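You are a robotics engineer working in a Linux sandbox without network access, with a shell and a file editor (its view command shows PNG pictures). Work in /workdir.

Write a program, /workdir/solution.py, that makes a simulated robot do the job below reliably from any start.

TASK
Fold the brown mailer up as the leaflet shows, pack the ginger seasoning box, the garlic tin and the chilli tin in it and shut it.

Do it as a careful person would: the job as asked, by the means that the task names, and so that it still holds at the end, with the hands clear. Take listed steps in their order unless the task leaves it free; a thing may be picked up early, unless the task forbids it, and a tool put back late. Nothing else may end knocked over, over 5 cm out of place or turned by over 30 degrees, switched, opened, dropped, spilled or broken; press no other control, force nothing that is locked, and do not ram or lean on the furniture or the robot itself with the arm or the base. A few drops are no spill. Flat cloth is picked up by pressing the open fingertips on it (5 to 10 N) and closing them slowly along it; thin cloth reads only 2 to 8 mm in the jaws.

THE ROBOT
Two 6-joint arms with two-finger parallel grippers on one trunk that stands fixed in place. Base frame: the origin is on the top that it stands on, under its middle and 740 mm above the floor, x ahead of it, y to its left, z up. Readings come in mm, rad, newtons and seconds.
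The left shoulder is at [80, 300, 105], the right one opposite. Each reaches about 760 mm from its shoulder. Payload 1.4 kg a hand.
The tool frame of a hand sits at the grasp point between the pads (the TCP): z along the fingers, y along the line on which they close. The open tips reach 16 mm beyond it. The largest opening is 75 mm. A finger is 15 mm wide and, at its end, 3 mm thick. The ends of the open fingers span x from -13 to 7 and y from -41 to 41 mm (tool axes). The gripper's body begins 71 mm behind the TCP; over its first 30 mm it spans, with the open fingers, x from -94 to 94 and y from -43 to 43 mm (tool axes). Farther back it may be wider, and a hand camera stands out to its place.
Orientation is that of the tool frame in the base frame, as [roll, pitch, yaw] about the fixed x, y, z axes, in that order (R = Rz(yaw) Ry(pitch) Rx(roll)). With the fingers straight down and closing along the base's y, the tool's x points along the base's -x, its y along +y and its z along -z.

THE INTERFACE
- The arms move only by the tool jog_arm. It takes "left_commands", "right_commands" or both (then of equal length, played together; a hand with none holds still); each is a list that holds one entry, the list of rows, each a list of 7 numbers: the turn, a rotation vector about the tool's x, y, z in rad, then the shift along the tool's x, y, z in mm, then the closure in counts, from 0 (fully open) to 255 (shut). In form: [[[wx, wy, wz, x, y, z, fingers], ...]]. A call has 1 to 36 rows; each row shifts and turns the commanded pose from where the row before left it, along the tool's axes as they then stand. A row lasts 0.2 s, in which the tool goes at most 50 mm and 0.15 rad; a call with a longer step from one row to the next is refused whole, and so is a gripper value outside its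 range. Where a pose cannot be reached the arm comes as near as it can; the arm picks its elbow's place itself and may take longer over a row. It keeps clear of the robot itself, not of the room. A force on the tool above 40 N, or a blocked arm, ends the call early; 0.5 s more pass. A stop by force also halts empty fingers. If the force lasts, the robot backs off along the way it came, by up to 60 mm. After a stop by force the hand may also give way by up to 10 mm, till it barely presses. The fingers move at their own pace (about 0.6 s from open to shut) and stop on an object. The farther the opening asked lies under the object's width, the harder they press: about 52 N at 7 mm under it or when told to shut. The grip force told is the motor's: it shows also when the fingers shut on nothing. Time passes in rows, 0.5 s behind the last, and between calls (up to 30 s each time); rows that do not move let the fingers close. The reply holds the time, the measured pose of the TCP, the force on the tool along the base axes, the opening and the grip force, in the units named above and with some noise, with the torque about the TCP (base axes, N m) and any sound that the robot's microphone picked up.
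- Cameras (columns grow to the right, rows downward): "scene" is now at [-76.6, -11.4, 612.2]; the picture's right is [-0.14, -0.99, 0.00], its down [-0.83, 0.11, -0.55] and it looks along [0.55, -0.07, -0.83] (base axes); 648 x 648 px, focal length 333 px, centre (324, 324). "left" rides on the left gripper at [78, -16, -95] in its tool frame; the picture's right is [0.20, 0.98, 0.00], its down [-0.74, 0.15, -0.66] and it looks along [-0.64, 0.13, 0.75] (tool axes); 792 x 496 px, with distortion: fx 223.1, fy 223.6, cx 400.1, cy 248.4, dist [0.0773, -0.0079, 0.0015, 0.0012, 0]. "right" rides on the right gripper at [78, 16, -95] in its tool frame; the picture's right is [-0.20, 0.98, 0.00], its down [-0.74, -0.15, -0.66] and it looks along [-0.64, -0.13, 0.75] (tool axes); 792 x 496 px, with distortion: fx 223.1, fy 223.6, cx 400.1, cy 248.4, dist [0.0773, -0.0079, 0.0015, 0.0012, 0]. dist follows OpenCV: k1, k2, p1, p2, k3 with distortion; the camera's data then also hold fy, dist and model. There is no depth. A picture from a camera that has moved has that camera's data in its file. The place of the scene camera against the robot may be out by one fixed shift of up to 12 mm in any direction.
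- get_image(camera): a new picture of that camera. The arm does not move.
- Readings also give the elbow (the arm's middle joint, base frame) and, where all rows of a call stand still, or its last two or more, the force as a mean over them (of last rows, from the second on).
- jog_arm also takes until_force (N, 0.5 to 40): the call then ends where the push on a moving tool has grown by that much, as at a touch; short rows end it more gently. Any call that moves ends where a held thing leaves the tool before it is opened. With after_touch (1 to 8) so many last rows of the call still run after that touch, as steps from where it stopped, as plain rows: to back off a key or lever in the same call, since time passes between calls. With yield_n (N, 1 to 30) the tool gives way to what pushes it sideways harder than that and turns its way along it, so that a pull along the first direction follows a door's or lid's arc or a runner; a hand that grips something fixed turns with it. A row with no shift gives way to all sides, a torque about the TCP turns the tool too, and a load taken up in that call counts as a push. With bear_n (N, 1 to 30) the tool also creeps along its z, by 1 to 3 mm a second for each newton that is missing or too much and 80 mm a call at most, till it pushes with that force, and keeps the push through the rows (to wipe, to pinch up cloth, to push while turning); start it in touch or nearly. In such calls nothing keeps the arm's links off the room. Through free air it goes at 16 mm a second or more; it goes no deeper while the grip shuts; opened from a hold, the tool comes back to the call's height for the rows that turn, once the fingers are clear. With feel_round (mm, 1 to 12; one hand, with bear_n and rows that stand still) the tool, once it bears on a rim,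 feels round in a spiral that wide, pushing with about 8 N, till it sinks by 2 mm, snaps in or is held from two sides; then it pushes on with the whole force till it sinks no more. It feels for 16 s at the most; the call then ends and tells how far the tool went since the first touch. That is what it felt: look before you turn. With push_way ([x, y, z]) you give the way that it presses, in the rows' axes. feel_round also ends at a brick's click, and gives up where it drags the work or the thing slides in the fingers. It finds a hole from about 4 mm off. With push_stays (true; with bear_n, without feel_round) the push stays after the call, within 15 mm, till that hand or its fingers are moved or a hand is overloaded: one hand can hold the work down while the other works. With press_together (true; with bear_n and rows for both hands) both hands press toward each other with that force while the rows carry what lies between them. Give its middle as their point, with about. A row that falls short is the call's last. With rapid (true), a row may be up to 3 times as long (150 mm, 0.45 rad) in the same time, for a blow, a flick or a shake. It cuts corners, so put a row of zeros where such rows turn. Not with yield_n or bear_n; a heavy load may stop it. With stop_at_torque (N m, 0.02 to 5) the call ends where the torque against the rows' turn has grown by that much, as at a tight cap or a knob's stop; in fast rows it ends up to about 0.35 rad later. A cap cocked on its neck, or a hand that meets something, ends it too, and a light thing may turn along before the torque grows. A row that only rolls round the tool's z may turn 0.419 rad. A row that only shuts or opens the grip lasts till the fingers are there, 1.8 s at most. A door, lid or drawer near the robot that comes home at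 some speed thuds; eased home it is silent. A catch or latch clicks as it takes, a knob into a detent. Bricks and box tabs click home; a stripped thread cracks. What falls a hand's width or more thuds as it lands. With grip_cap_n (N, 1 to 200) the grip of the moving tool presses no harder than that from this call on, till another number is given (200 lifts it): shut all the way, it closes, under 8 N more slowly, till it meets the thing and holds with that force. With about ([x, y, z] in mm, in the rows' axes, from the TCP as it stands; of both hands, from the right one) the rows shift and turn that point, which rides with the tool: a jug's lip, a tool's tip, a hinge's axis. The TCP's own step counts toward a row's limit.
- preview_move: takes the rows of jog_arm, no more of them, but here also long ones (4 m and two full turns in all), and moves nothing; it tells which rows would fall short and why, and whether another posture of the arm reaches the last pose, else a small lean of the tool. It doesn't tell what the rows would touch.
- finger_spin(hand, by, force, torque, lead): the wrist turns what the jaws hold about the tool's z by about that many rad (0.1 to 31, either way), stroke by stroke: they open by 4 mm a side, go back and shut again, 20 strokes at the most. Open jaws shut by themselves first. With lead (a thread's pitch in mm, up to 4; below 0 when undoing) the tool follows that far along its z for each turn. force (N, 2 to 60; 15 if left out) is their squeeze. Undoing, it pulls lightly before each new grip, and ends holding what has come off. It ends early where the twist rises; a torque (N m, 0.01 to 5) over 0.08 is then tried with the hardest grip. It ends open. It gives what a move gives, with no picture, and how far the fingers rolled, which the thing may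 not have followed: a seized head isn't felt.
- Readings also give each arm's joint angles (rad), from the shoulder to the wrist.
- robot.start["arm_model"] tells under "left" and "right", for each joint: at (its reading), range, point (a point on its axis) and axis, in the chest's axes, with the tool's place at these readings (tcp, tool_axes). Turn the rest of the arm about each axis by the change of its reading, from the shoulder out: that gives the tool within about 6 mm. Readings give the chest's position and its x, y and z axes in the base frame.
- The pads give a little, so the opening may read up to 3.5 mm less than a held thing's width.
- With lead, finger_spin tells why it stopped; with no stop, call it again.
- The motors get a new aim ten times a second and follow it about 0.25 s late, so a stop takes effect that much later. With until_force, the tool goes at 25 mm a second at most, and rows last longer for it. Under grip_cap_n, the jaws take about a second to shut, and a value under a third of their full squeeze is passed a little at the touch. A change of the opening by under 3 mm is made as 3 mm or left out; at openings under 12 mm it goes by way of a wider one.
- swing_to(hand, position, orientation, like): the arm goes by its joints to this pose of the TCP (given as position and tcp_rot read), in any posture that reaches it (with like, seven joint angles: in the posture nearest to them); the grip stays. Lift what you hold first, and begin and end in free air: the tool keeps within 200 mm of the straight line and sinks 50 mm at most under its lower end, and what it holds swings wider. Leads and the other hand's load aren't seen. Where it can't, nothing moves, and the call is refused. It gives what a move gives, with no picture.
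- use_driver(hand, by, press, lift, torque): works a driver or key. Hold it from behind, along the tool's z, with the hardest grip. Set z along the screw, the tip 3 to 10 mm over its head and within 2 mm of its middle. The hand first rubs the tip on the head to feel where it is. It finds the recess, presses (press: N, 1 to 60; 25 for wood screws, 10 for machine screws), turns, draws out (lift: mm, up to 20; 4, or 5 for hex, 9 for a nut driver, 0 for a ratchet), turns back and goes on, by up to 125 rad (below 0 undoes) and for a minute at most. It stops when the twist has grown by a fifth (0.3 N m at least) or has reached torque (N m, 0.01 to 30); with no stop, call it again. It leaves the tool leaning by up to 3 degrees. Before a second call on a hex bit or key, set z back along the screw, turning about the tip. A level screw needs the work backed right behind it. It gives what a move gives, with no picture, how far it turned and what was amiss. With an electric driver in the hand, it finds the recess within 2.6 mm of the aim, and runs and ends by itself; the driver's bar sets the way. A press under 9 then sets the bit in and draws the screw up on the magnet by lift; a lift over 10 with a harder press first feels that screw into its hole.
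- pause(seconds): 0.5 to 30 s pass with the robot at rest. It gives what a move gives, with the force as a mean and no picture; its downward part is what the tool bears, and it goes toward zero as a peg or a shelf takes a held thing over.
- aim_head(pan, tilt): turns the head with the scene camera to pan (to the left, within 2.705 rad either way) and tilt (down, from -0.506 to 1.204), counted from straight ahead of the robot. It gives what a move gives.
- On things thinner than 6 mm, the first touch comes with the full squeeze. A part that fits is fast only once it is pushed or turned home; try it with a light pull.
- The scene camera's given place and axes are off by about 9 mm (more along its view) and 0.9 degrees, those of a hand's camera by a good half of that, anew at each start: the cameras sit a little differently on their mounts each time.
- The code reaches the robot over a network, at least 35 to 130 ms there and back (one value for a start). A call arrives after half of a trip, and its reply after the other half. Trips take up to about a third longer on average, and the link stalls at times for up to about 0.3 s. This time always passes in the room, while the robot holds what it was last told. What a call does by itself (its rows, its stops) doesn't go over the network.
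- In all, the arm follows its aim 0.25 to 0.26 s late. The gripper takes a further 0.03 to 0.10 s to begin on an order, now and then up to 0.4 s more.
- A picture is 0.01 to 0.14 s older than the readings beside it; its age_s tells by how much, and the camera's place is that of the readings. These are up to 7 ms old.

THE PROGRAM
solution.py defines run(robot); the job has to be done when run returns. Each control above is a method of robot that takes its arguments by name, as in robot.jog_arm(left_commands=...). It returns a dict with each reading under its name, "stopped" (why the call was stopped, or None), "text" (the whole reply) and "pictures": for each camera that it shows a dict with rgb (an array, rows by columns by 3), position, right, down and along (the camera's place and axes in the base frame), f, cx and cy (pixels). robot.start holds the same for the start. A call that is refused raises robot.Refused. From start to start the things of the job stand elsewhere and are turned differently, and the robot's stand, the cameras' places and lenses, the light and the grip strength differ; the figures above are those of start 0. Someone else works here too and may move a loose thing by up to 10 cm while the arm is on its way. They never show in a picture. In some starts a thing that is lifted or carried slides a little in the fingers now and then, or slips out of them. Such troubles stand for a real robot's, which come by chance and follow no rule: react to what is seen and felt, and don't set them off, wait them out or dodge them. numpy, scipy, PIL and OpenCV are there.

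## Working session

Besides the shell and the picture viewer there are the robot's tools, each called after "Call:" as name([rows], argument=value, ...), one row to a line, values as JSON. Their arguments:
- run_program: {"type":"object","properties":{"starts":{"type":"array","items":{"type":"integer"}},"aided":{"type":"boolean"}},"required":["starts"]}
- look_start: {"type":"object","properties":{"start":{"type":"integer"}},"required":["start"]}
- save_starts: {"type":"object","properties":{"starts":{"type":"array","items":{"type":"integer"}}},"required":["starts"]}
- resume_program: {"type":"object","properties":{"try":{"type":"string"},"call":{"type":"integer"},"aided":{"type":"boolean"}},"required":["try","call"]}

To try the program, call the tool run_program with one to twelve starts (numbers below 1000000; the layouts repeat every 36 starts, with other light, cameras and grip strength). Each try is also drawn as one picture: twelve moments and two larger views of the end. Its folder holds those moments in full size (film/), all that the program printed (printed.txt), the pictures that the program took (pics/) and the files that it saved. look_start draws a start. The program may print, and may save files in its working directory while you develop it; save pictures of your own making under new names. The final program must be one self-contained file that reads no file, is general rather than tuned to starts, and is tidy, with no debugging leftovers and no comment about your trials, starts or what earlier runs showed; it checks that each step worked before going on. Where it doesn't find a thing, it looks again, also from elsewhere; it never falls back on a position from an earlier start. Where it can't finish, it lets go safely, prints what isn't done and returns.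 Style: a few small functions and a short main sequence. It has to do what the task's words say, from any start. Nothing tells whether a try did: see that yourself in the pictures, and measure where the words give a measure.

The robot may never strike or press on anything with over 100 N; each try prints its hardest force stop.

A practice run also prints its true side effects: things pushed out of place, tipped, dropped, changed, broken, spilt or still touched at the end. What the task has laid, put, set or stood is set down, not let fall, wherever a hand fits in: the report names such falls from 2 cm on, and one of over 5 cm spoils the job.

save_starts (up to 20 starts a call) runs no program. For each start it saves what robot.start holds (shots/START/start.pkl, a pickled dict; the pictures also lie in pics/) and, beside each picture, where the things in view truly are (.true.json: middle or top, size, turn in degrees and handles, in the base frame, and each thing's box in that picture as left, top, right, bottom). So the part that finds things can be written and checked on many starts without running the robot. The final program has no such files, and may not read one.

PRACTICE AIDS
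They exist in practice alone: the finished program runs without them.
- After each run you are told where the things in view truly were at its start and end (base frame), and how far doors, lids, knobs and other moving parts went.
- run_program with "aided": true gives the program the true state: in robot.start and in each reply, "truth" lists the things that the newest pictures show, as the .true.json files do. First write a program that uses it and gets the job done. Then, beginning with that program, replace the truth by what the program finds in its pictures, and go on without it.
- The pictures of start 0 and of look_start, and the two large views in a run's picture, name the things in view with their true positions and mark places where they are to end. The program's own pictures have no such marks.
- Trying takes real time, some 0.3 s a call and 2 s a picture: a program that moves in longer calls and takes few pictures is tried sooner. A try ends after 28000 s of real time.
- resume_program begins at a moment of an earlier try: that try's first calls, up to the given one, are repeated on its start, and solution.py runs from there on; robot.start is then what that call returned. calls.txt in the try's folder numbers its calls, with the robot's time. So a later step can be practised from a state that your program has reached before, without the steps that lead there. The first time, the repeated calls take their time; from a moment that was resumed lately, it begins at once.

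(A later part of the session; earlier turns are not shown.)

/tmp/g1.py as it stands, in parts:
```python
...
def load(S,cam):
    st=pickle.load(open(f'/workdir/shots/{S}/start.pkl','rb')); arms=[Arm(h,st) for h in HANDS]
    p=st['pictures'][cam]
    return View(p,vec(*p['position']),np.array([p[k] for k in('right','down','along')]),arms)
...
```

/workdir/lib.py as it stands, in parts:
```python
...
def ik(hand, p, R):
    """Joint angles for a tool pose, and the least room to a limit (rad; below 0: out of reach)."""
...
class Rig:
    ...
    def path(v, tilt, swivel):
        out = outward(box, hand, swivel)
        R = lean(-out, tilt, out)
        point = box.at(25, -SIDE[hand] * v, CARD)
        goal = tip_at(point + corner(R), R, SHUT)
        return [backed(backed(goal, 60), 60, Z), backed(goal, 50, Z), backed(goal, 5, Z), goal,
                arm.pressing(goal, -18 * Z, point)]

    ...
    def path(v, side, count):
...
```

```bash
cd /workdir && cat src/g_main.py src/z_dev.py spy.py
```

```text
# ---------------------------------------------------------------- the job

def work(rig, box, hand, skill, crease, likely, least, *others):
    """Lets a hand work on a crease until a look shows it folded far enough."""
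    for _ in range(3):
        start = box[crease]
        skill(rig, box, hand)
        stand_by(rig, box, hand)
        look(rig, box, {crease: (min(start, 0) - 10, likely, likely + 25), **dict(others)}, hand)
        if box[crease] >= least:
            return
    raise Failed(f'the {crease} will not fold')


def get_ready(rig):
    """Finds the blank and learns the robot's errors on it."""
    rig.park(*HANDS)
    for aim in ((300, 0), (250, 200), (250, -200), (200, 0)):
        rig.aim_head(aim)
        box = rig.box = find_blank(rig.view('scene'))
        if box:
            rig.aim_head((300, 0))
            try:
                calibrate(rig, box, HANDS if box.state[1] < -40 else ['left'])
                return box
            except Failed as why:
                print('Looking again:', why)
                rig.sightings = []
    raise Failed('the blank is not found')


def right_end(board):
    return (board[0] + BOARD_CORNERS @ turn(Z, board[1]).T)[:, 1].min()


def shift_board(rig, site, place):
    for _ in range(4):
        drag_board(rig, site.board, place)
        site.board = seek_board(rig, place)
        if np.linalg.norm(site.board[0] - place) < 13:
            return
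    raise Failed('the board will not slide')


def make_room(rig, box, site):
    """Settles on a place for folding, with the lid over the table's edge, and draws the board out of the way."""
    edge = find_table_edge(rig.view('scene'))
    site.board = site.home = seek_board(rig, seek(rig, 'garlic')[0])
    if right_end(site.board) < 180:
        shift_board(rig, site, vec(min(315, edge - 52), site.board[0][1] + 188 - right_end(site.board), BOARD_TOP))
    y = np.clip(right_end(site.board) - 260, -80, -15)
    site.overhang, site.place = vec(max(edge - 100, 242), y, 180), vec(min(278, edge - 68), y, 180)
    rig.park('left')


def lay_out(rig, box, site):
    """Raises the front wall, and takes the blank by it to the place for folding."""
    hand = 'left' if box.state[1] > -40 else 'right'
    for _ in range(6):
        if box['front'] > 43:
            break
        lever(rig, hand, box, 'front', sorted((-45, 45), key=lambda v: box.at(56, v, 0)[0]), (45, 35))
        look(rig, box, {'front': (0, box['front'] + 18, 80)}, hand)
    else:
        raise Failed('the front wall will not rise')
    for _ in range(6):
        off = box.state[:3] - site.overhang
        if np.hypot(*off[:2]) < 14 and abs((off[2] + 180) % 360 - 180) < 4:
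            break
        carry(rig, hand, box, site.overhang + (-5, 0, 0))
        look(rig, box, {'front': (30, box['front'], 80)}, hand)
    else:
        raise Failed('the blank does not get to the place for folding')
    box.state[2] %= 360
    rig.park(*HANDS)
    calibrate(rig, box, HANDS, 5)


def raise_walls(rig, box, site):
    """Raises the back wall and folds the four ears in."""
    for hand in HANDS:
        inner = 'inner' + SIGN[hand]
        work(rig, box, hand, lambda *_: lever(rig, hand, box, inner, (0, -15), (45, 35, 25)), inner, 20, 10)
    ears = [('back ear' + sign, (-45, -28, 5)) for sign in '+-']
    work(rig, box, 'left', lambda *_: fold_back(rig, box), 'back', 92, 78, ('lid', (-20, -6, 10)), *ears)
    for hand in ('right', 'left'):
        grip_front(rig, OTHER[hand], box, 78, site.place)
        look(rig, box, {})
        work(rig, box, hand, fold_front_ear, 'front ear' + SIGN[hand], 89, 65)
        work(rig, box, hand, fold_back_ear, 'back ear' + SIGN[hand], 84, 62, ('back', (60, 77, 100)))
        if hand == 'right':
            let_front_go(rig, 'left', box, 64)


def let_front_go(rig, hand, box, likely):
    release_front(rig, hand, box)
    stand_by(rig, box, hand)
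    look(rig, box, {'front': (likely - 20, likely, likely + 15)})


def roll_sides(rig, box, site):
    """Rolls both side walls over the ears, till their tabs click. The right hand holds the front wall already."""
    for hand in HANDS:
        if hand == 'right':
            grip_front(rig, 'left', box, 89, (site.place[0], 0, 180))
        if box['back'] < 85:
            work(rig, box, hand, raise_back, 'back', 91, 84)
        tilt_front(rig, OTHER[hand], box, 89)
        look(rig, box, {})
        clicked, sign = roll_side(rig, box, hand), SIGN[hand]
        stand_by(rig, box, hand)
        box.state = box.bent({'top' + sign: 88, 'inner' + sign: 92, 'front ear' + sign: 90, 'back ear' + sign: 90}).state
        look(rig, box, {'outer' + sign: (0, 90, 100)}, hand)
        if not clicked or box['outer' + sign] < 80:
            raise Failed(f'the {hand} side wall does not stay')
        let_front_go(rig, OTHER[hand], box, 88)


def pack(rig, box, site):
    for name in GOODS:
        last = site.board[0]
        for _ in range(4):
            found = seek(rig, name, last)
            last = found[0]
            if pick(rig, name, found, site.board) and put(rig, box, name):
                break
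            rig.move({'left': [(*backed(rig.arms['left'].goal, 40, Z)[:2], OPEN)]}, grip_cap_n=200)
        else:
            raise Failed(f'the {name} cannot be packed')
        stand_by(rig, box, 'left')
        look(rig, box, {})


def fold_flaps(rig, box, site):
    """Folds the lid's tuck flap and wings."""
    for hand in HANDS:
        grip_front(rig, OTHER[hand], box, 89, (site.place[0], -10 * SIDE[hand], 180))
        look(rig, box, {})
        if hand == 'left':
            work(rig, box, hand, fold_tuck, 'tuck', 71, 55)
        work(rig, box, hand, fold_wing, 'wing' + SIGN[hand], 96, 84)
        let_front_go(rig, OTHER[hand], box, 89)


def shut(rig, box, site):
    """Shuts the lid with the wings and the tuck flap inside."""
    work(rig, box, 'left', lower_lid, 'lid', 42, 30, ('tuck', (40, 60, 85)))
    retreat = brace(rig, box, 'right')
    look(rig, box, {})
    work(rig, box, 'left', tuck_in, 'lid', 65, 55, ('tuck', (60, 104, 120)))
    rig.move({'right': retreat})
    stand_by(rig, box, 'right')
    work(rig, box, 'left', press_lid, 'lid', 88, 82)


def tidy(rig, box, site):
    """Draws the board back to where it lay."""
    if site.board is not site.home:
        in_the_way = box.cloud()[:, 1].max() - right_end(site.home)
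        if in_the_way > 0:
            push_right(rig, box, in_the_way)
        site.board = seek_board(rig, site.board[0])
        shift_board(rig, site, site.home[0] + 18 * unit(site.board[0] - site.home[0]))
        stand_by(rig, box, 'left')


def run(robot):
    rig, site = Rig(robot), SimpleNamespace()
    try:
        box = get_ready(rig)
        for step in (make_room, lay_out, raise_walls, roll_sides, pack, fold_flaps, shut, tidy):
            step(rig, box, site)
        print('The mailer is folded, packed and shut.')
    except (Failed, robot.Refused) as why:
        print('Not done:', why)

def I(v): return '('+','.join(str(int(round(x))) for x in v)+')'
"""Development harness: logs every call, keeps pictures with their arm states, checkpoints."""
import os, sys, pickle, time, traceback, copy
import lib
from lib import *
np.set_printoptions(precision=1,suppress=True,linewidth=220)
import re
_m=re.search(r'start(\d+)',os.getcwd()); START=int(_m.group(1)) if _m else -1
def I(v): return '('+','.join(str(int(round(x))) for x in v)+')'
TN={'front wall':'front','back wall':'back','lid':'lid','tuck flap':'tuck'}
for s,n in(('right','+'),('left','-')):
    TN.update({s+' front ear':'front ear'+n,s+' back ear':'back ear'+n,s+' outer wall':'outer'+n,s+' wall top':'top'+n,s+' inner wall':'inner'+n,s+' lid wing':'wing'+n,s+' wing':'wing'+n})
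SH={n:(''.join(w[0] for w in n.rstrip('+-').split()) if 'ear' in n else n.rstrip('+-')[:2])+(n[-1] if n[-1] in '+-' else '') for n in NAMES}
class Spy:
    def __init__(s,robot):
        s.robot=robot; s.start=robot.start; s.Refused=robot.Refused; s.n=0; s.truth={}; s.fresh=set(); s.raw=open('raw.pkl','ab'); s.rig=None; s.clock=0; s.f=open('log.txt','a'); s.note(s.start); s.t0=time.time()
    def note(s,r):
        if r.get('truth') is not None:
            s.fresh={TN.get(t['name'].replace('brown mailer ','')) for t in r['truth']}
            for t in r['truth']: s.truth[t['name'].replace('brown mailer ','')]=t
        s.clock=r.get('clock',s.clock)
    def __getattr__(s,name):
        def call(**k):
            r=getattr(s.robot,name)(**k); s.n+=1; s.note(r)
            pickle.dump((s.n,name,k,{a:b for a,b in r.items() if a!='pictures'},{h:(a.told,a.aim) for h,a in s.rig.arms.items()} if s.rig else None),s.raw); s.raw.flush()
            extra=[l[:150] for l in r['text'].split('\n') if l and not l.startswith(('clock','left_','right_','chest','head pan')) and 'joints allow' not in l and 'stops so far' not in l and 'as much as was asked' not in l and 'picture' not in l.lower()[:40] and not l.startswith('stopped in')]
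            if extra and name!='get_image' and not r['text'].startswith('every'): s.log('   TEXT',extra)
            return r
        return call
    def log(s,*a): print(*a,file=s.f,flush=True)
    def true_state(s):
        b=s.truth.get('brown mailer'); st=np.zeros(19)
        if b: st[:3]=*b['centre'][:2],b['yaw']-90
        for n,t in s.truth.items():
            if n in TN and 'now' in t: st[2+NAMES.index(TN[n])]=t['now']
        return st
    def ang(s):
        b=s.truth.get('brown mailer')
        if not b: return ''
        return f"T{I(b['centre'])}{(b['yaw']-90)%360:.0f}"+(f" t{b['tilt']}" if b['tilt'] else '')+' '+show(s.true_state(),s.fresh)
def show(st,fresh=NAMES): return ' '.join(f"{SH[n]}{'=' if n in fresh else '?'}{a:.0f}" for n,a in zip(NAMES[1:],st[3:]) if abs(a)>1.4)
class DRig(Rig):
    tag=''; loud=True
    def play(s,plans,**k):
        goal={h:s.arms[h].pose(p[-1][0])[0] for h,p in plans.items()}
        r=Rig.play(s,plans,**k)
        if s.loud or r:
            o=f"#{s.robot.n} {s.tag}"
            for h in plans:
                a=s.arms[h]; p,R=a.pose(); o+=f" {h[0].upper()}{I(p+R[:,2]*TIP)} e{I(p-goal[h])} F{I(a.force)} g{a.gap:.0f}"
            s.robot.log(o,'STOP '+r[:60] if r else '','|',s.robot.ang())
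        return r
    def view(s,camera):
        v=Rig.view(s,camera); os.makedirs('v',exist_ok=True)
        w=copy.copy(v); w.light=w.brown=None; w.rgb=cv2.imencode('.png',v.rgb)[1]; w.hidden=cv2.imencode('.png',v.hidden)[1]
        w.truth=s.robot.true_state(); w.all=dict(s.robot.truth); w.camera=camera; w.tag=s.tag; w.arms=copy.deepcopy(s.arms); w.box=copy.deepcopy(getattr(s,'box',None))
        pickle.dump(w,open(f'v/{s.robot.n:04d}.pkl','wb'))
        return v
    def say(s,*a): s.robot.log(f'#{s.robot.n} t={s.robot.clock:.0f}',*a,'|',s.robot.ang())
    def mark(s,name):
        d={k:v for k,v in s.__dict__.items() if k not in('robot','move')}
        pickle.dump((d,s.robot.n,s.robot.truth),open(f'mark_{name}.pkl','wb')); s.say('MARK',name)
def load_view(f):
    w=pickle.load(open(f,'rb')); hid=cv2.imdecode(w.hidden,0)
    v=View(dict(rgb=cv2.imdecode(w.rgb,1),f=w.f[0],fy=w.f[1],cx=w.centre[0],cy=w.centre[1],dist=w.lens),w.place,w.axes,w.arms.values())
    for k in('truth','all','camera','tag','arms','box'): setattr(v,k,getattr(w,k))
    return v
def begin(robot,mark=None):
    spy=Spy(robot)
    if mark:
        d,n,truth=pickle.load(open(mark,'rb')); rig=DRig.__new__(DRig); rig.__dict__.update(d); rig.robot=spy; spy.n=n; spy.truth={**truth,**spy.truth}
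    else: rig=DRig(spy)
    spy.rig=rig
    return rig
def guarded(f):
    def run(robot):
        try: f(robot)
        except Exception: print(traceback.format_exc()[-700:])
    return run
def draw(view,state,k=1,mask=.0):
    im=(view.rgb*(1-mask*view.hidden[...,None])).astype(np.uint8); im=cv2.resize(im,None,fx=k,fy=k,interpolation=cv2.INTER_CUBIC)
    if state is not None:
        _,_,px,_,oc=outline(view,state)
        for p,o in zip(px,oc): cv2.circle(im,tuple(np.int32(((p+.5)*k-.5)*16).tolist()),14,(0,80,255) if o else (255,0,0),-1,cv2.LINE_AA,4)
    return im
def resume(robot,mark):
    rig=begin(robot,mark)
    for a in rig.arms.values():
        if not hasattr(a,'trim'): a.trim=np.zeros(6)
        if not hasattr(a,'slack'): a.slack=False
    rig.clicks=0
    if not hasattr(rig,'off'):
        rig.off=rig.box.state[:3]-rig.robot.true_state()[:3]; rig.off[2]=(rig.off[2]+180)%360-180
        if getattr(lib,'DRY',0): rig.off*=0
    if getattr(lib,'DRY',0):
        for h,a in rig.arms.items(): robot.P[h]=[*a.told,a.opening]
    return rig
def sync(rig,box,cam='scene'):
    if cam: rig.view(cam)
    if getattr(lib,'DRY',0): return True
    box.state[:]=rig.robot.true_state(); box.state[:3]+=rig.off; box.state[2]%=360
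    return True
def stepwise(rig,pics=()):
    mv=DRig.move; n=[0]
    def move(paths,pace=30,**k):
        (h,gs),=paths.items()
        for x in gs:
            r=mv(rig,{h:[x]},pace,**k); n[0]+=1
            if n[0] in pics: rig.view('scene')
        return r
    rig.move=move

STAGES='make_room lay_out raise_walls roll_sides pack fold_flaps shut tidy'.split()
def instrument(rig):
    """tags every skill and logs what the looks give against the truth"""
    def wrap(name):
        f=getattr(lib,name)
        def g(*a,**k):
            old,loud=rig.tag,rig.loud; rig.tag=name; rig.loud=loud and name not in('calibrate','stand_by','look_down')
            try: r=f(*a,**k)
            finally: rig.tag,rig.loud=old,loud
            if name=='calibrate': rig.say('CAL',rig.box.state[:3],*[a.error for a in rig.arms.values()],rig.scene_error[0],len(rig.sightings))
            if name in('pick','put','roll_side'): rig.say('RESULT',name,r,things(rig))
            return r
        setattr(lib,name,g)
    for n in 'calibrate lever carry fold_back grip_front tilt_front release_front fold_front_ear fold_back_ear raise_back roll_side fold_tuck fold_wing lower_lid brace tuck_in press_lid pick put drag_board look_down stand_by push_right'.split():
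        if hasattr(lib,n): wrap(n)
    m=lib.measure
    def measure(views,box,doubts,shift=25):
        st,share=m(views,box,doubts,shift); T=rig.robot.true_state(); d=st-T; d[2]=(d[2]+180)%360-180
        rig.say(f'LOOK s{shift} {share:.2f} d{I(d[:3])}',' '.join(f'{SH[n]}:{a:.0f}/{t:.0f}' for n,a,t in zip(NAMES[1:],st[3:],T[3:]) if n in doubts or abs(a-t)>6))
        return st,share
    lib.measure=measure
    for n in('find_goods','find_board','find_table_edge'):
        def g(*a,f=getattr(lib,n),n=n):
            r=f(*a); rig.robot.log(f'#{rig.robot.n} FIND',n,a[1] if n=='find_goods' else '',(I(r[0]),round(r[1])) if isinstance(r,tuple) else r,things(rig)); return r
        setattr(lib,n,g)
def things(rig): return ' '.join(f"{k[:2] if 'board' not in k else 'B'}{I(v['centre'])}{v['yaw']:.0f}"+(f"t{v['tilt']}" if v['tilt'] else '') for k,v in rig.robot.truth.items() if any(w in k for w in('ginger','garlic','chilli','board')))
def job(robot,marks=None,last='tidy'):
    """the whole job, or from a stage's mark on: marks = {start: (try, stage)}"""
    first=marks[START][1] if marks and START in marks else None
    rig=begin(robot,f'/workdir/runs/{marks[START][0]}/mark_{first}.pkl' if first else None); instrument(rig)
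    try:
        if not first: rig.site=SimpleNamespace(); rig.tag='ready'; lib.get_ready(rig)
        for name in STAGES[STAGES.index(first or STAGES[0]):STAGES.index(last)+1]:
            rig.tag=name; rig.mark(name); getattr(lib,name)(rig,rig.box,rig.site)
        rig.mark('end'); print('DONE',round(rig.robot.clock))
    except (Failed,robot.Refused) as why: print('FAILED',rig.tag,rig.robot.n,why); rig.say('FAILED',why); rig.mark('failed')
    except Exception: print(traceback.format_exc()[-500:]); rig.say('CRASH',traceback.format_exc())
```

```bash
cd /workdir && cut -c1-200 runs/046_start56/log.txt | head -90
```

```text
#3 ready L(309,300,288) e(-2,0,0) F(1,-1,2) g75 R(311,-304,288) e(0,-4,-1) F(1,0,2) g75  | T(246,115,2)15 
#37 t=37 CAL [247.1 114.6  14.8] [-0.   0.1 -0.4  1.1 -0.1 -3.8  0.   0.  -0.5  9.  -1.1 -1.   0.2 -0.4 -0.1] [0. 0. 0. 0. 0. 0. 0. 0. 0. 0. 0. 0. 0. 0. 0.] [-15.2  -3.9  12.1] 7 | T(246,115,2)15 
#37 t=37 MARK make_room | T(246,115,2)15 
#38 FIND find_table_edge  386.0 gi(297,403,17)33 ga(248,478,17)33 ch(199,553,17)33 B(248,478,4)33
#39 FIND find_goods garlic ('(247,477,8)', 90) gi(297,403,17)33 ga(248,478,17)33 ch(199,553,17)33 B(248,478,4)33
#43 FIND find_board  ('(243,485,8)', 122) gi(297,403,17)33 ga(248,478,17)33 ch(199,553,17)33 B(248,478,4)33
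#45 make_room L(309,297,289) e(-2,-3,1) F(-1,1,-1) g75  | T(246,115,2)15 
#45 t=44 MARK lay_out | T(246,115,2)15 
#48 lever L(323,180,70) e(0,-1,-1) F(0,0,1) g75  | T(246,115,2)15 
#49 lever L(322,181,6) e(-1,0,0) F(0,0,1) g75  | T(246,115,2)15 
#50 lever L(324,179,-3) e(-11,5,6) F(-2,0,18) g75  | T(246,115,2)15 
#51 lever L(322,180,-3) e(-13,5,6) F(1,-1,23) g63  | T(249,116,2)14 
#52 lever L(300,172,7) e(8,1,8) F(-2,-1,6) g17  | T(249,116,2)14 
#53 lever L(329,183,83) e(4,1,0) F(-1,0,-1) g75  | T(243,114,2)15 
#55 t=64 LOOK s25 0.99 d(1,0,0) fr:-0/0 | T(243,114,2)15 
#58 lever L(319,183,72) e(-2,3,0) F(0,0,1) g75  | T(243,114,2)15 
#59 lever L(319,183,6) e(-2,2,0) F(0,0,1) g75  | T(243,114,2)15 
#60 lever L(320,182,4) e(-1,1,-1) F(-2,1,0) g75  | T(243,114,2)15 
#61 lever L(322,180,6) e(1,-1,0) F(-2,2,-1) g75  | T(243,114,2)15 
#62 lever L(324,177,-2) e(-8,3,7) F(2,-1,21) g75  | T(243,114,2)15 
#63 lever L(321,178,-3) e(-11,4,7) F(-3,0,18) g60  | T(245,115,2)15 
#64 lever L(307,172,22) e(19,1,23) F(1,0,18) g59  | T(245,115,2)15 fr=49
#65 lever L(328,178,84) e(6,-3,1) F(-2,1,-1) g74  | T(243,114,2)15 fr=21
#67 t=85 LOOK s25 0.98 d(1,0,0) fr:20/21 | T(243,114,2)15 fr=21
#70 lever L(318,180,71) e(0,0,-1) F(0,-1,2) g69  | T(243,114,2)15 fr=21
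#71 lever L(318,182,6) e(0,1,1) F(0,0,0) g69  | T(243,114,2)15 fr=21
#72 lever L(320,179,-3) e(-9,5,7) F(0,0,22) g69  | T(243,114,2)15 fr=21
#73 lever L(318,179,-3) e(-10,5,7) F(-2,-1,20) g57  | T(246,115,2)15 fr=21
#74 lever L(305,174,20) e(19,3,23) F(0,0,20) g54  | T(246,115,2)15 fr=71
#75 lever L(326,179,82) e(4,-2,-1) F(-2,1,0) g75  | T(246,115,2)15 fr=33
#77 t=100 LOOK s25 0.99 d(1,0,0) fr:33/33 | T(246,115,2)15 fr=33
#80 lever L(317,181,70) e(-1,0,-1) F(2,0,0) g62  | T(246,115,2)15 fr=33
#81 lever L(319,181,7) e(0,0,1) F(0,0,2) g62  | T(246,115,2)15 fr=33
#82 lever L(320,179,-3) e(-8,5,7) F(1,-1,21) g62  | T(246,116,2)15 fr=32
#83 lever L(298,175,-2) e(-29,2,7) F(-2,-4,24) g3  | T(252,118,2)15 fr=81
#84 lever L(292,170,0) e(18,4,11) F(6,2,19) g3  | T(249,118,2)13 fr=107
#85 lever L(330,181,83) e(5,-1,0) F(-1,1,0) g75  | T(240,115,2)14 fr=53
#87 t=116 LOOK s25 0.95 d(1,0,0) fr:54/53 | T(240,115,2)14 fr=53
#90 carry L(324,104,82) e(-1,0,1) F(-3,3,-2) g58  | T(240,115,2)14 fr=53
#91 carry L(322,103,9) e(-3,-2,-1) F(0,1,2) g58  | T(240,115,2)14 fr=53
#92 carry L(325,104,8) e(0,0,-2) F(0,0,0) g58  | T(240,115,2)14 fr=53
#93 carry L(300,100,11) e(-2,1,1) F(2,-2,1) g2  | T(238,118,2)13 fr=88
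#95 carry L(254,40,15) e(-1,-2,4) F(0,0,1) g2  | T(281,-16,5)142 t2 fr=87 ba=2
#96 carry L(236,55,114) e(1,-2,3) F(1,1,0) g58  | T(290,-23,2)142 fr=53
#98 t=138 LOOK s25 0.98 d(2,-2,0) fr:53/53 | T(290,-23,2)142 fr=53
   TEXT ['left hand would fall short: row 1, 2, 3, 4, 5, 6, 7, 8, 9, 10, 11, 12, 13, 14, 15, 16, 17, 18, 19, 20, 21 (row 1: joint 6 at its end (1 is at the shou']
   TEXT ['left hand would fall short: row 1, 2, 3, 4, 5, 6, 7, 8, 9, 10, 11, 12, 13, 14, 15, 16, 17, 18, 19, 20, 21 (row 1: joint 6 at its end (1 is at the shou']
   TEXT ['left hand would fall short: row 1, 2, 3, 4, 5, 6, 7, 8, 9, 10, 11, 12, 13, 14, 15, 16, 17, 18, 19, 20, 21 (row 1: joint 6 at its end (1 is at the shou']
   TEXT ['left hand would fall short: row 1, 2, 3, 4, 5, 6, 7, 8, 9, 10, 11, 12, 13, 14, 15, 16, 17, 18, 19, 20, 21 (row 1: joint 6 at its end (1 is at the shou']
   TEXT ['left hand would fall short: row 1, 2, 3, 4, 5, 6, 7, 8, 9, 10, 11, 12, 13, 14, 15, 16, 17, 18, 19, 20, 21, 22, 23, 24, 25 (row 1: joint 6 at its end (']
   TEXT ['left hand would fall short: row 1, 2, 3, 4, 5, 6, 7, 8, 9, 10, 11, 12, 13, 14, 15, 16, 17, 18, 19, 20, 21 (row 1: joint 6 at its end (1 is at the shou']
   TEXT ['left hand would fall short: row 1, 2, 3, 4, 5, 6, 7, 8, 9, 10, 11, 12, 13, 14, 15, 16, 17, 18, 19, 20, 21, 22, 23 (row 1: joint 6 at its end (1 is at ']
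   TEXT ['left hand would fall short: row 1, 2, 3, 4, 5, 6, 7, 8, 9, 10, 11, 12, 13, 14, 15, 16, 17, 18, 19, 20, 21, 22, 23 (row 1: joint 6 at its end (1 is at ']
   TEXT ['left hand would fall short: row 1, 2, 3, 4, 5, 6, 7, 8, 9, 10, 11, 12, 13, 14, 15, 16, 17, 18, 19, 20, 21 (row 1: joint 6 at its end (1 is at the shou']
   TEXT ['left hand would fall short: row 1, 2, 3, 4, 5, 6, 7, 8, 9, 10, 11, 12, 13, 14, 15, 16, 17, 18, 19, 20, 21 (row 1: joint 6 at its end (1 is at the shou']
   TEXT ['left hand would fall short: row 1, 2, 3, 4, 5, 6, 7, 8, 9, 10, 11, 12, 13, 14, 15, 16, 17, 18, 19 (row 1: joint 6 at its end (1 is at the shoulder); s']
   TEXT ['left hand would fall short: row 1, 2, 3, 4, 5, 6, 7, 8, 9, 10, 11, 12, 13, 14, 15, 16, 17, 18, 19 (row 1: joint 6 at its end (1 is at the shoulder); s']
#113 carry L(246,49,83) e(-2,1,2) F(0,0,2) g58  | T(290,-23,2)142 fr=53
#114 carry L(248,48,12) e(0,1,2) F(-1,1,1) g58  | T(290,-23,2)142 fr=53
#115 carry L(263,34,14) e(-4,1,3) F(-3,2,5) g2  | T(287,-23,2)142 fr=91
#116 carry L(248,35,14) e(0,-3,3) F(2,0,9) g2  | T(282,-18,2)149 fr=89
#117 carry L(224,50,113) e(-2,0,2) F(0,1,-2) g61  | T(290,-23,2)149 fr=53
#119 t=150 LOOK s25 0.98 d(2,-1,0) fr:53/53 | T(290,-23,2)149 fr=53
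   TEXT ['left hand would fall short: row 1, 2, 3, 4, 5, 6, 7, 8, 9, 10, 11, 12, 13, 14, 15, 16, 17, 18, 19 (row 1: joint 6 at its end (1 is at the shoulder); s']
   TEXT ['left hand would fall short: row 1, 2, 3, 4, 5, 6, 7, 8, 9, 10, 11, 12, 13, 14, 15, 16, 17, 18, 19 (row 1: joint 6 at its end (1 is at the shoulder); s']
   TEXT ['left hand would fall short: row 1, 2, 3, 4, 5, 6, 7, 8, 9, 10, 11, 12, 13, 14, 15, 16, 17, 18, 19 (row 1: joint 6 at its end (1 is at the shoulder); s']
   TEXT ['left hand would fall short: row 1, 2, 3, 4, 5, 6, 7, 8, 9, 10, 11, 12, 13, 14, 15, 16, 17, 18 (row 1: joint 6 at its end (1 is at the shoulder); short']
   TEXT ['left hand would fall short: row 1, 2, 3, 4, 5, 6, 7, 8, 9, 10, 11, 12, 13, 14, 15, 16, 17, 18, 19 (row 1: joint 6 at its end (1 is at the shoulder); s']
   TEXT ['left hand would fall short: row 1, 2, 3, 4, 5, 6, 7, 8, 9, 10, 11, 12, 13, 14, 15, 16, 17, 18 (row 1: joint 6 at its end (1 is at the shoulder); short']
   TEXT ['left hand would fall short: row 1, 2, 3, 4, 5, 6, 7, 8, 9, 10, 11, 12, 13, 14, 15, 16, 17, 18, 19, 20, 21, 22, 23 (row 1: joint 6 at its end (1 is at ']
   TEXT ['left hand would fall short: row 1, 2, 3, 4, 5, 6, 7, 8, 9, 10, 11, 12, 13, 14, 15, 16, 17, 18 (row 1: joint 6 at its end (1 is at the shoulder); short']
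   TEXT ['left hand would fall short: row 1, 2, 3, 4, 5, 6, 7, 8, 9, 10, 11, 12, 13, 14, 15, 16, 17, 18, 19, 20, 21 (row 1: joint 6 at its end (1 is at the shou']
   TEXT ['left hand would fall short: row 1, 2, 3, 4, 5, 6, 7, 8, 9, 10, 11, 12, 13, 14, 15, 16, 17, 18, 19, 20, 21 (row 1: joint 6 at its end (1 is at the shou']
   TEXT ['left hand would fall short: row 1, 2, 3, 4, 5, 6, 7, 8, 9, 10, 11, 12, 13, 14, 15, 16, 17, 18, 19 (row 1: joint 6 at its end (1 is at the shoulder); s']
   TEXT ['left hand would fall short: row 1, 2, 3, 4, 5, 6, 7, 8, 9, 10, 11, 12, 13, 14, 15, 16, 17, 18, 19 (row 1: joint 6 at its end (1 is at the shoulder); s']
   TEXT ['left hand would fall short: row 1, 2, 3, 4, 5, 6, 7, 8, 9, 10, 11, 12, 13, 14, 15, 16, 17 (row 1: joint 6 at its end (1 is at the shoulder); short by ']
   TEXT ['left hand would fall short: row 1, 2, 3, 4, 5, 6, 7, 8, 9, 10, 11, 12, 13, 14, 15, 16, 17 (row 1: joint 6 at its end (1 is at the shoulder); short by ']
   TEXT ['left hand would fall short: row 1, 2, 3, 4, 5, 6, 7, 8, 9, 10, 11, 12, 13, 14, 15 (row 1: joint 6 at its end (1 is at the shoulder); short by 33.0 mm ']
   TEXT ['left hand would fall short: row 1, 2, 3, 4, 5, 6, 7, 8, 9, 10, 11, 12, 13, 14, 15 (row 1: joint 6 at its end (1 is at the shoulder); short by 69.0 mm ']
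#138 carry L(236,42,82) e(-3,0,2) F(0,0,1) g57  | T(290,-23,2)149 fr=53
#139 carry L(238,42,11) e(-2,-1,1) F(-1,0,1) g57  | T(290,-23,2)149 fr=53
#140 carry L(261,27,12) e(0,-3,2) F(0,-3,4) g2  | T(293,-27,2)149 fr=89
#141 carry L(250,35,14) e(0,-4,3) F(0,0,1) g2  | T(284,-17,3)149 t1 fr=88
#142 carry L(226,51,113) e(-2,-1,3) F(0,0,-1) g61  | T(289,-20,2)148 fr=53
#144 t=162 LOOK s25 0.98 d(1,-1,0) fr:53/53 | T(289,-20,2)148 fr=53
   TEXT ['left hand would fall short: row 1, 2, 3, 4, 5, 6, 7, 8, 9, 10, 11, 12, 13, 14, 15, 16, 17, 18, 19 (row 1: joint 6 at its end (1 is at the shoulder); s']
   TEXT ['left hand would fall short: row 1, 2, 3, 4, 5, 6, 7, 8, 9, 10, 11, 12, 13, 14, 15, 16, 17, 18, 19 (row 1: joint 6 at its end (1 is at the shoulder); s']
   TEXT ['left hand would fall short: row 1, 2, 3, 4, 5, 6, 7, 8, 9, 10, 11, 12, 13, 14, 15, 16, 17, 18, 19 (row 1: joint 6 at its end (1 is at the shoulder); s']
   TEXT ['left hand would fall short: row 1, 2, 3, 4, 5, 6, 7, 8, 9, 10, 11, 12, 13, 14, 15, 16, 17, 18, 19 (row 1: joint 6 at its end (1 is at the shoulder); s']
   TEXT ['left hand would fall short: row 1, 2, 3, 4, 5, 6, 7, 8, 9, 10, 11, 12, 13, 14, 15, 16, 17, 18, 19 (row 1: joint 6 at its end (1 is at the shoulder); s']
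```

```bash
cd /workdir && python3 - <<'E'
import pickle,glob,re,collections
import lib
c=collections.Counter(); ex={}
for f in glob.glob('runs/046_*/raw.pkl'):
    with open(f,'rb') as h:
        while True:
            try: n,name,k,r,_=pickle.load(h)
            except EOFError: break
            if name=='preview_move':
                t=r['text']; key=re.sub(r'[\d.,\- ]+',' ',t)[:200]; c[key]+=1; ex[key]=t
for k,v in c.most_common(12): print(v,ex[k][:600].replace('\n',' | '));print()
E
for s in 69 60; do echo == $s; grep -v TEXT runs/046_start$s/log.txt | cut -c1-170 | head -70; done
```

```text
632 every row is in reach

322 left hand would fall short: row 1, 2, 3, 4, 5, 6, 7, 8, 9, 10, 11, 12, 13, 14, 15 (row 1: joint 6 at its end (1 is at the shoulder); short by 70.0 mm and 3.002 rad; another posture of the arm reaches the last pose)

== 69
#3 ready L(309,301,288) e(-2,1,0) F(0,0,2) g75 R(309,-301,288) e(-2,-1,-1) F(-1,-1,0) g75  | T(225,160,2)326 
#37 t=47 CAL [225.6 158.8 -34.5] [-0.  -0.4  0.2 -0.1  0.4 -1.3  0.   0.   0.3 -0.2  1.5  3.6  0.5 -0.3  0. ] [0. 0. 0. 0. 0. 0. 0. 0. 0. 0. 0. 0. 0. 0. 0.] [-2.5  0.8  2
#37 t=47 MARK make_room | T(225,160,2)326 
#38 FIND find_table_edge  384.0 gi(228,547,17)103 ga(140,526,17)103 ch(52,506,17)103 B(140,526,4)103
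#39 FIND find_goods garlic None gi(228,547,17)103 ga(140,526,17)103 ch(52,506,17)103 B(140,526,4)103
#45 FIND find_goods garlic ('(138,529,8)', 45) gi(228,547,17)103 ga(140,526,17)103 ch(52,506,17)103 B(140,526,4)103
#49 FIND find_board  ('(138,529,8)', 12) gi(228,547,17)103 ga(140,526,17)103 ch(52,506,17)103 B(140,526,4)103
#52 make_room L(312,300,289) e(1,0,0) F(0,1,-2) g75  | T(225,160,2)326 
#52 t=59 MARK lay_out | T(225,160,2)326 
#55 lever L(275,73,71) e(0,3,-1) F(1,0,1) g75  | T(225,160,2)326 
#56 lever L(274,71,4) e(-1,1,-1) F(1,0,0) g75  | T(225,160,2)326 
#57 lever L(274,71,4) e(-1,1,-2) F(-1,2,0) g75  | T(225,160,2)326 
#58 lever L(276,70,5) e(0,0,-1) F(1,0,0) g75  | T(225,160,2)326 
#59 lever L(278,71,-2) e(-8,-2,9) F(1,0,19) g75  | T(225,160,2)326 
#60 lever L(276,72,-2) e(-10,-1,9) F(2,0,21) g63  | T(227,159,2)326 
#61 lever L(252,92,4) e(19,-20,25) F(0,-1,7) g12  | T(223,163,2)326 fr=13
#62 lever L(282,66,86) e(6,-3,3) F(-1,1,0) g75  | T(219,166,2)325 fr=12
#64 t=83 LOOK s25 0.89 d(2,-2,0) fr:12/12 | T(219,166,2)325 fr=12
#67 lever L(270,76,73) e(0,1,1) F(0,0,1) g72  | T(219,166,2)325 fr=12
#68 lever L(269,76,7) e(0,1,1) F(0,0,0) g72  | T(219,166,2)325 fr=12
#69 lever L(269,75,7) e(0,0,1) F(-1,0,1) g72  | T(219,166,2)325 fr=12
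#70 lever L(271,78,-2) e(-10,-1,8) F(2,0,25) g72  | T(219,166,2)325 fr=12
#71 lever L(269,78,-2) e(-11,0,8) F(1,2,24) g61  | T(221,164,2)325 fr=13
#72 lever L(258,87,20) e(31,-30,41) F(1,0,15) g54  | T(220,165,2)326 fr=63
#73 lever L(263,82,29) e(-17,14,-59) F(1,1,1) g70 STOP stopped in row 2 (left hand): the force on the tool passed i | T(219,166,2)325 fr=28
#75 t=101 LOOK s25 0.92 d(1,-2,0) fr:31/28 | T(219,166,2)325 fr=28
#78 lever L(261,83,61) e(-3,4,-11) F(-2,1,-1) g65  | T(221,164,2)325 fr=26
#79 lever L(253,86,3) e(-11,8,-3) F(0,5,21) g64  | T(220,165,9)325 t8 fr=8 ba=-3 li=-2
#80 lever L(254,85,3) e(-10,7,-3) F(-1,4,14) g64  | T(220,165,9)325 t8 fr=8 ba=-3 li=-2
#81 lever L(254,85,4) e(-10,7,-2) F(-2,4,10) g64  | T(220,165,9)325 t8 fr=8 ba=-3 li=-2
#82 lever L(255,85,4) e(-10,7,-2) F(0,3,6) g64  | T(220,165,9)325 t8 fr=8 ba=-3 li=-2
#83 lever L(266,79,-3) e(-10,-3,7) F(-4,4,27) g65  | T(229,155,6)326 t4 fr=4 ba=-2 li=-2
#84 lever L(270,76,-4) e(-6,-5,6) F(-3,1,18) g21  | T(229,155,3)326 t1 ba=-2
#85 lever L(241,103,-3) e(29,-25,34) F(1,1,10) g0  | T(201,171,4)333 t3 fr=3 ba=-2
#86 lever L(281,71,82) e(10,-3,-1) F(-2,1,0) g75  | T(198,173,2)333 fr=11
#88 t=124 LOOK s25 0.94 d(2,-2,0) fr:11/11 | T(198,173,2)333 fr=11
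#91 lever L(261,93,67) e(1,3,-5) F(1,-1,0) g75  | T(198,173,2)333 fr=11
#92 lever L(259,95,2) e(-1,4,-4) F(0,1,0) g75  | T(198,173,2)333 fr=11
#93 lever L(260,91,2) e(0,1,-4) F(2,-1,0) g75  | T(198,173,2)333 fr=11
#94 lever L(261,89,4) e(1,-1,-1) F(1,0,-1) g75  | T(198,173,2)333 fr=11
#95 lever L(261,89,5) e(1,-1,-1) F(0,0,0) g75  | T(198,173,2)333 fr=11
#96 lever L(262,92,-2) e(-9,-3,8) F(2,0,24) g75  | T(198,173,2)333 fr=11
#97 lever L(260,93,-2) e(-10,-3,8) F(2,2,24) g60  | T(200,172,2)333 fr=11
#98 lever L(243,101,20) e(27,-30,41) F(-1,2,19) g55  | T(196,175,2)333 fr=60
#99 lever L(266,85,85) e(4,-4,2) F(-2,0,-1) g74  | T(194,176,2)333 fr=26
#101 t=145 LOOK s25 0.91 d(2,-2,0) fr:27/26 | T(194,176,2)333 fr=26
#104 lever L(250,94,70) e(-2,0,-2) F(1,0,0) g66  | T(194,176,2)333 fr=26
#105 lever L(246,97,4) e(-7,3,-2) F(-1,2,5) g66  | T(192,177,9)332 t7 fr=7
#106 lever L(250,95,3) e(-3,2,-2) F(1,-1,0) g66  | T(195,174,9)332 t7 fr=7
#107 lever L(252,93,3) e(-1,0,-2) F(0,0,0) g66  | T(197,173,9)332 t7 fr=7
#108 lever L(252,93,4) e(-1,0,-2) F(1,-1,1) g66  | T(197,172,8)332 t6 fr=7
#109 lever L(253,95,-2) e(-10,-4,8) F(-6,3,24) g66  | T(197,172,9)332 t7 fr=7
#110 lever L(261,90,1) e(-2,-8,10) F(0,0,6) g0 STOP stopped in row 5 (left hand): the force on the tool passed i | T(198,172,8)332 t6 fr=6 ba=-2
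#111 lever L(234,106,-2) e(31,-29,16) F(3,-2,11) g0  | T(171,181,9)336 t8 fr=8
#112 lever L(262,87,80) e(5,-5,-3) F(-2,2,0) g75  | T(182,183,2)330 fr=16
#114 t=165 LOOK s25 0.93 d(2,-2,0) fr:17/16 | T(182,183,2)330 fr=16
#117 lever L(239,97,70) e(-1,0,-2) F(2,-1,0) g71  | T(182,183,2)330 fr=16
#118 lever L(238,97,4) e(-2,0,-2) F(-1,1,0) g71  | T(181,183,2)330 fr=16
#119 lever L(239,97,4) e(0,0,-2) F(1,-1,0) g71  | T(181,183,2)330 fr=16
#120 lever L(239,97,5) e(0,0,-1) F(0,0,-1) g71  | T(181,183,2)330 fr=16
#121 lever L(241,100,-3) e(-9,-1,7) F(2,0,25) g71  | T(181,183,2)330 fr=16
#122 lever L(238,101,-2) e(-12,-1,7) F(-1,3,23) g59  | T(183,182,2)330 fr=16
#123 lever L(226,109,15) e(28,-30,37) F(-5,5,26) g56  | T(183,182,2)330 fr=65
#124 lever L(245,96,84) e(3,0,1) F(-1,0,-1) g74  | T(181,184,2)330 fr=30
#126 t=183 LOOK s25 0.95 d(0,-1,0) fr:31/30 | T(181,184,2)330 fr=30
#126 t=183 FAILED the front wall will not rise | T(181,184,2)330 fr=30
#126 t=183 MARK failed | T(181,184,2)330 fr=30
== 60
#3 ready L(311,301,288) e(-1,1,-1) F(0,2,2) g75 R(309,-303,288) e(-3,-3,-1) F(1,1,2) g75  | T(273,-168,2)335 
#67 t=73 CAL [ 274.3 -167.3  -25. ] [ 0.3  0.5  0.2  6.6  3.1  0.5 -0.6  0.8 -2.7 -3.   0.   5.8 -0.2  0.6 -0. ] [-0.3 -0.2 -0.1 -3.3  1.  -2.   0.6 -0.8 -0.7 -0.4 -1.4 -
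#67 t=73 MARK make_room | T(273,-168,2)335 
#68 FIND find_table_edge  386.0 gi(240,275,17)172 ga(227,186,17)172 ch(214,97,17)172 B(227,186,4)172
#69 FIND find_goods garlic ('(231,188,8)', 180) gi(240,275,17)172 ga(227,186,17)172 ch(214,97,17)172 B(227,186,4)172
#73 FIND find_board  ('(231,192,8)', 80) gi(240,275,17)172 ga(227,186,17)172 ch(214,97,17)172 B(227,186,4)172
#76 drag_board L(230,191,77) e(-1,-1,-1) F(1,-1,0) g75  | T(273,-168,2)335 
#77 drag_board L(229,191,12) e(-2,-1,-1) F(0,0,1) g75  | T(273,-168,2)335 
#78 drag_board L(228,190,4) e(-1,1,1) F(0,0,9) g75  | T(273,-168,2)335 
#79 drag_board L(311,333,2) e(-2,-4,0) F(-2,-2,2) g75  | T(273,-168,2)335 
#80 drag_board L(316,337,79) e(1,0,1) F(0,0,-2) g75  | T(273,-168,2)335 
#84 FIND find_board  ('(283,277,8)', 86) gi(300,369,17)173 ga(289,269,17)176 ch(283,179,17)177 B(289,269,4)176
#87 drag_board L(283,278,78) e(0,1,0) F(1,0,1) g75  | T(273,-168,2)335 
#88 drag_board L(283,277,13) e(0,0,0) F(0,-1,2) g75  | T(273,-168,2)335 
#89 drag_board L(279,273,3) e(-1,0,0) F(-4,1,4) g75  | T(273,-168,2)335 
#90 drag_board L(311,330,2) e(-3,-6,0) F(-4,-2,8) g75  | T(273,-168,2)335 
#91 drag_board L(316,337,77) e(1,0,-1) F(0,1,0) g75  | T(273,-168,2)335 
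#95 FIND find_board  ('(311,317,8)', 86) gi(328,413,17)173 ga(317,312,17)177 ch(312,222,17)177 B(318,313,4)177
#98 drag_board L(310,318,77) e(-1,0,-1) F(-1,0,2) g75  | T(273,-168,2)335 
#99 drag_board L(310,318,12) e(-1,1,-1) F(0,-1,2) g75  | T(273,-168,2)335 
#100 drag_board L(307,312,2) e(-1,0,0) F(-2,0,3) g75  | T(273,-168,2)335 
#101 drag_board L(313,330,2) e(-2,-6,0) F(-5,-3,6) g75  | T(273,-168,2)335 
#102 drag_board L(316,338,77) e(1,0,-1) F(0,0,0) g75  | T(273,-168,2)335 
#106 FIND find_board  ('(315,321,8)', 86) gi(329,416,17)173 ga(318,315,17)177 ch(313,225,17)177 B(318,316,4)177
#109 drag_board L(314,321,76) e(-1,0,-2) F(0,0,1) g75  | T(273,-168,2)335 
#110 drag_board L(315,321,12) e(0,0,-1) F(0,0,2) g75  | T(273,-168,2)335 
#111 drag_board L(311,316,2) e(-1,0,-1) F(-2,0,3) g75  | T(273,-168,2)335 
#112 drag_board L(311,328,3) e(-1,-8,0) F(1,-3,8) g75  | T(273,-168,2)335 
#113 drag_board L(316,337,77) e(1,0,-1) F(1,1,0) g75  | T(273,-168,2)335 
#117 FIND find_board  ('(315,325,8)', 86) gi(329,420,17)173 ga(318,319,17)177 ch(312,230,17)177 B(318,320,4)177
#119 make_room L(309,297,288) e(-2,-3,0) F(-1,1,-2) g75  | T(273,-168,2)335 
#119 t=148 MARK lay_out | T(273,-168,2)335 
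#122 lever R(336,-246,70) e(-1,0,-2) F(-2,0,0) g75  | T(273,-168,2)335 
#123 lever R(338,-245,4) e(0,1,-2) F(0,0,1) g75  | T(273,-168,2)335 
#124 lever R(338,-246,4) e(0,0,-1) F(0,-1,0) g75  | T(273,-168,2)335 
#125 lever R(341,-244,-4) e(-9,-2,6) F(1,0,19) g75  | T(273,-168,2)335 
#126 lever R(339,-244,-4) e(-11,-2,6) F(0,1,21) g60  | T(274,-169,2)336 
#127 lever R(327,-239,21) e(20,-6,23) F(2,-1,16) g59  | T(274,-169,2)336 fr=49
#128 lever R(344,-248,83) e(5,-1,0) F(-2,-1,0) g74  | T(272,-168,2)335 fr=20
#130 t=169 LOOK s25 0.97 d(3,0,0) fr:20/20 | T(272,-168,2)335 fr=20
#133 lever R(339,-246,71) e(2,0,0) F(0,0,0) g69  | T(272,-168,2)335 fr=20
#134 lever R(339,-247,5) e(2,-1,0) F(0,0,1) g69  | T(272,-168,2)335 fr=20
#135 lever R(337,-246,4) e(0,0,-2) F(1,0,0) g69  | T(272,-168,2)335 fr=20
#136 lever R(337,-245,5) e(0,1,-1) F(2,0,0) g69  | T(272,-168,2)335 fr=20
#137 lever R(340,-244,-3) e(-9,-2,7) F(3,-1,19) g69  | T(272,-168,2)335 fr=16
#138 lever R(335,-242,-3) e(-13,0,7) F(1,0,20) g57  | T(272,-168,2)335 fr=16
#139 lever R(324,-238,20) e(18,-6,23) F(-2,2,19) g56  | T(272,-168,2)335 fr=65
#140 lever R(343,-247,84) e(3,1,1) F(-2,0,-1) g75  | T(272,-168,2)335 fr=31
#142 t=190 LOOK s25 0.98 d(3,0,0) fr:33/31 | T(272,-168,2)335 fr=31
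#145 lever R(335,-245,72) e(0,0,0) F(0,0,1) g63  | T(272,-168,2)335 fr=31
#146 lever R(335,-244,6) e(0,1,0) F(0,0,0) g63  | T(272,-168,2)335 fr=31
#147 lever R(337,-242,-3) e(-9,-2,6) F(2,1,22) g63  | T(272,-168,2)335 fr=30
#148 lever R(315,-234,-3) e(-29,6,7) F(-2,3,22) g2  | T(279,-171,2)335 fr=81
#149 lever R(310,-229,-1) e(18,-6,11) F(7,-2,17) g3  | T(275,-171,2)336 fr=107
#150 lever R(341,-247,83) e(1,0,0) F(-3,0,-1) g75  | T(267,-167,2)335 fr=53
#152 t=208 LOOK s25 0.98 d(1,1,0) fr:54/53 | T(267,-167,2)335 fr=53
#155 carry R(327,-225,80) e(0,1,0) F(3,0,0) g57  | T(267,-167,2)335 fr=53
#156 carry R(326,-224,10) e(-1,2,-1) F(0,0,1) g57  | T(267,-167,2)335 fr=53
#157 carry R(304,-215,10) e(-1,2,0) F(2,1,4) g2  | T(263,-167,2)335 fr=89
#158 carry R(311,-162,11) e(-2,2,0) F(0,0,1) g2  | T(269,-114,2)335 t1 fr=88
#159 carry R(337,-171,108) e(2,4,-2) F(-1,-2,0) g60  | T(260,-108,2)335 fr=53
#161 t=219 LOOK s25 0.98 d(2,1,0) fr:55/53 | T(260,-108,2)335 fr=53
#164 carry R(319,-165,79) e(-1,2,-1) F(3,1,1) g56  | T(260,-108,2)335 fr=53
#165 carry R(319,-164,9) e(-1,3,-1) F(-1,0,1) g56  | T(260,-108,2)335 fr=53
#166 carry R(319,-166,9) e(-1,2,-2) F(1,1,1) g56  | T(260,-108,2)335 fr=53
#167 carry R(298,-157,10) e(-1,0,-1) F(2,1,1) g2  | T(257,-110,2)335 fr=89
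#168 carry R(309,-142,12) e(-1,-1,0) F(1,-1,2) g2  | T(268,-94,3)335 t1 fr=88
#169 carry R(333,-152,109) e(0,-1,-2) F(-2,-1,-1) g61  | T(259,-88,2)335 fr=53
#171 t=232 LOOK s25 0.98 d(3,0,-1) fr:54/53 | T(259,-88,2)335 fr=53
#174 carry R(318,-147,80) e(-1,1,-1) F(2,2,1) g57  | T(259,-88,2)335 fr=53
```

```bash
cd /workdir && cat > tools/raw.py <<'E'
import pickle,sys
sys.path.insert(0,'/workdir')
import lib
import numpy as np
np.set_printoptions(precision=2,suppress=True,linewidth=200)
def load(run):
    out={}
    with open(f'/workdir/runs/{run}/raw.pkl','rb') as h:
        while True:
            try: n,name,k,r,t=pickle.load(h)
            except EOFError: break
            out[n]=(name,k,r,t)
    return out
if __name__=='__main__':
    d=load(sys.argv[1])
    for n in map(int,sys.argv[2:]):
        name,k,r,t=d[n]; print(n,name,{a:(len(b[0]) if 'commands' in a else b) for a,b in k.items()})
        print('  ',' | '.join(l for l in r['text'].split('\n') if not l.startswith(('clock','left_','right_','chest','head pan'))))
        for h in('left','right'):
            if h+'_commands' in k and h+'_position' in r: print('  ',h,r[h+'_position'],'told',t[h][0][0],'q',np.degrees(lib.ik(h,np.array(r[h+'_position']),lib.Rotation.from_euler('xyz',r[h+'_tcp_rot']).as_matrix())[0]).round(1),'aim',np.degrees(t[h][1]).round(1),'F',r[h+'_wrist_force'],r[h+'_wrist_torque'])
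E
python3 tools/raw.py 046_start69 71 72 73 78 79; python3 tools/raw.py 046_start56 63 64 65; grep -h STOP runs/046_*/log.txt | cut -c1-200
```

```text
71 jog_arm {'left_commands': 5, 'grip_cap_n': 22}
   left joints allow a turn about the tool's z of: [3.84, -0.349]
   left [269.6, 78.3, 16.5] told [283.75  78.19   6.39] q [ 38.3  13.2 115.3  54.2  90.   94.7] aim [ 38.5  14.  115.8  51.1  92.6  95.1] F [1.4, 2.0, 23.9] [0.43, 0.63, -0.08]
72 jog_arm {'left_commands': 11}
   left joints allow a turn about the tool's z of: [4.014, -0.349]
   left [248.4, 94.0, 35.0] told [219.76 122.41  -4.04] q [ 41.6 -30.5 164.4   1.6  95.   95.4] aim [ 42.  -29.2 165.4  11.9  96.1  92.8] F [0.9, -0.2, 15.2] [0.11, 0.26, 0.05]
73 jog_arm {'left_commands': 13, 'grip_cap_n': 200}
   left joints allow a turn about the tool's z of: [4.014, -0.349] | stops so far: 1, the hardest at 40 N | stopped in row 2 (left hand): the force on the tool passed its limit at 40 N (the readings are from after the stop); the commanded pose is now the measured one
   left [253.1, 89.1, 43.8] told [269.58  73.51 102.12] q [ 41.7 -30.9 164.2  -0.2  95.1  95.5] aim [ 38.5   6.8 102.7  70.7  89.6  95. ] F [0.9, 0.8, 0.9] [0.09, 0.04, -0.05]
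78 jog_arm {'right_commands': 10, 'left_commands': 10}
   left joints allow a turn about the tool's z of: [3.84, -0.349] | right joints allow a turn about the tool's z of: [2.269, -2.269] | stops so far: 1, the hardest at 40 N
   left [262.1, 82.2, 79.4] told [263.73  78.02  90.82] q [ 38.4   9.4 105.   70.6  89.6  94.7] aim [ 38.6   7.6 104.4  70.3  89.4  95.1] F [-2.2, 1.0, -0.6] [-0.01, 0.0, -0.03]
   right [299.4, -301.6, 302.6] told [ 300.77 -302.52  303.5 ] q [  0.1 -25.7  89.9  70.6  90.6  -0.2] aim [  0.  -25.5  89.8  70.7  90.    0. ] F [1.4, -0.3, 1.9] [0.03, -0.01, -0.01]
79 jog_arm {'left_commands': 5}
   left joints allow a turn about the tool's z of: [3.84, -0.349] | stops so far: 1, the hardest at 40 N
   left [254.5, 85.6, 21.2] told [265.09  76.95  23.43] q [ 38.3  12.1 115.9  57.6  88.8  94.4] aim [ 38.6  11.5 115.4  55.3  89.4  95.1] F [0.4, 4.9, 21.0] [-0.35, -0.51, 0.17]
63 jog_arm {'left_commands': 5, 'grip_cap_n': 22}
   left joints allow a turn about the tool's z of: [1.222, -2.967]
   left [318.2, 179.0, 16.6] told [331.35 172.25   9.05] q [ 29.8  15.1 112.7  52.8  88.  -41.5] aim [ 29.8  15.5 113.5  48.8  88.6 -41.7] F [-2.8, -0.1, 18.0] [-0.07, 0.29, 0.03]
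64 jog_arm {'left_commands': 15}
   left joints allow a turn about the tool's z of: [1.745, -2.618]
   left [292.1, 169.9, 34.9] told [274.83 165.41  12.79] q [ 57.2  -3.2 142.1  21.5 132.7 -21.2] aim [ 56.6  -2.6 142.8  23.6 124.6 -17.8] F [1.2, -0.2, 18.5] [-0.04, 0.4, -0.05]
65 jog_arm {'left_commands': 12, 'grip_cap_n': 200}
   left joints allow a turn about the tool's z of: [1.222, -2.967]
   left [324.3, 178.7, 102.7] told [318.47 179.84 103.  ] q [ 30.6   9.   99.7  68.9  90.5 -40.3] aim [ 30.5   8.9 100.1  70.1  90.1 -40.7] F [-1.6, 1.3, -0.9] [-0.03, 0.01, 0.03]
#73 lever L(243,114,2) e(-26,-8,11) F(2,-2,7) g2 STOP stopped in row 1 (left hand): the force on the tool passed i | T(224,47,2)36 fr=80
#233 fold_back L(275,0,53) e(50,-75,80) F(0,3,9) g3 STOP stopped in row 29 (left hand): the force on the tool passed  | T(284,-87,1)176 fr=51 ba=142 li=-7 in+=19 be-=-19 in-=13 wi-=-20
#294 fold_back_ear L(370,74,-2) e(42,87,-28) F(-2,0,0) g0 STOP stopped in row 8 (left hand): the force on the tool passed i | T(298,-74,2)180 fr=72 ba?67 fe+=92 be+=84 in+?18 fe-=94 be-=-4 in-=13 wi-=
#295 fold_back_ear L(372,57,-3) e(42,-59,-66) F(-1,1,1) g0 STOP stopped in row 8 (right hand): the force on the tool passed  | T(297,-83,2)177 t1 fr=75 ba?67 fe+=92 be+=84 in+?18 fe-=94 be-=-8 in-=13 
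#73 lever L(263,82,29) e(-17,14,-59) F(1,1,1) g70 STOP stopped in row 2 (left hand): the force on the tool passed i | T(219,166,2)325 fr=28
#110 lever L(261,90,1) e(-2,-8,10) F(0,0,6) g0 STOP stopped in row 5 (left hand): the force on the tool passed i | T(198,172,8)332 t6 fr=6 ba=-2
```

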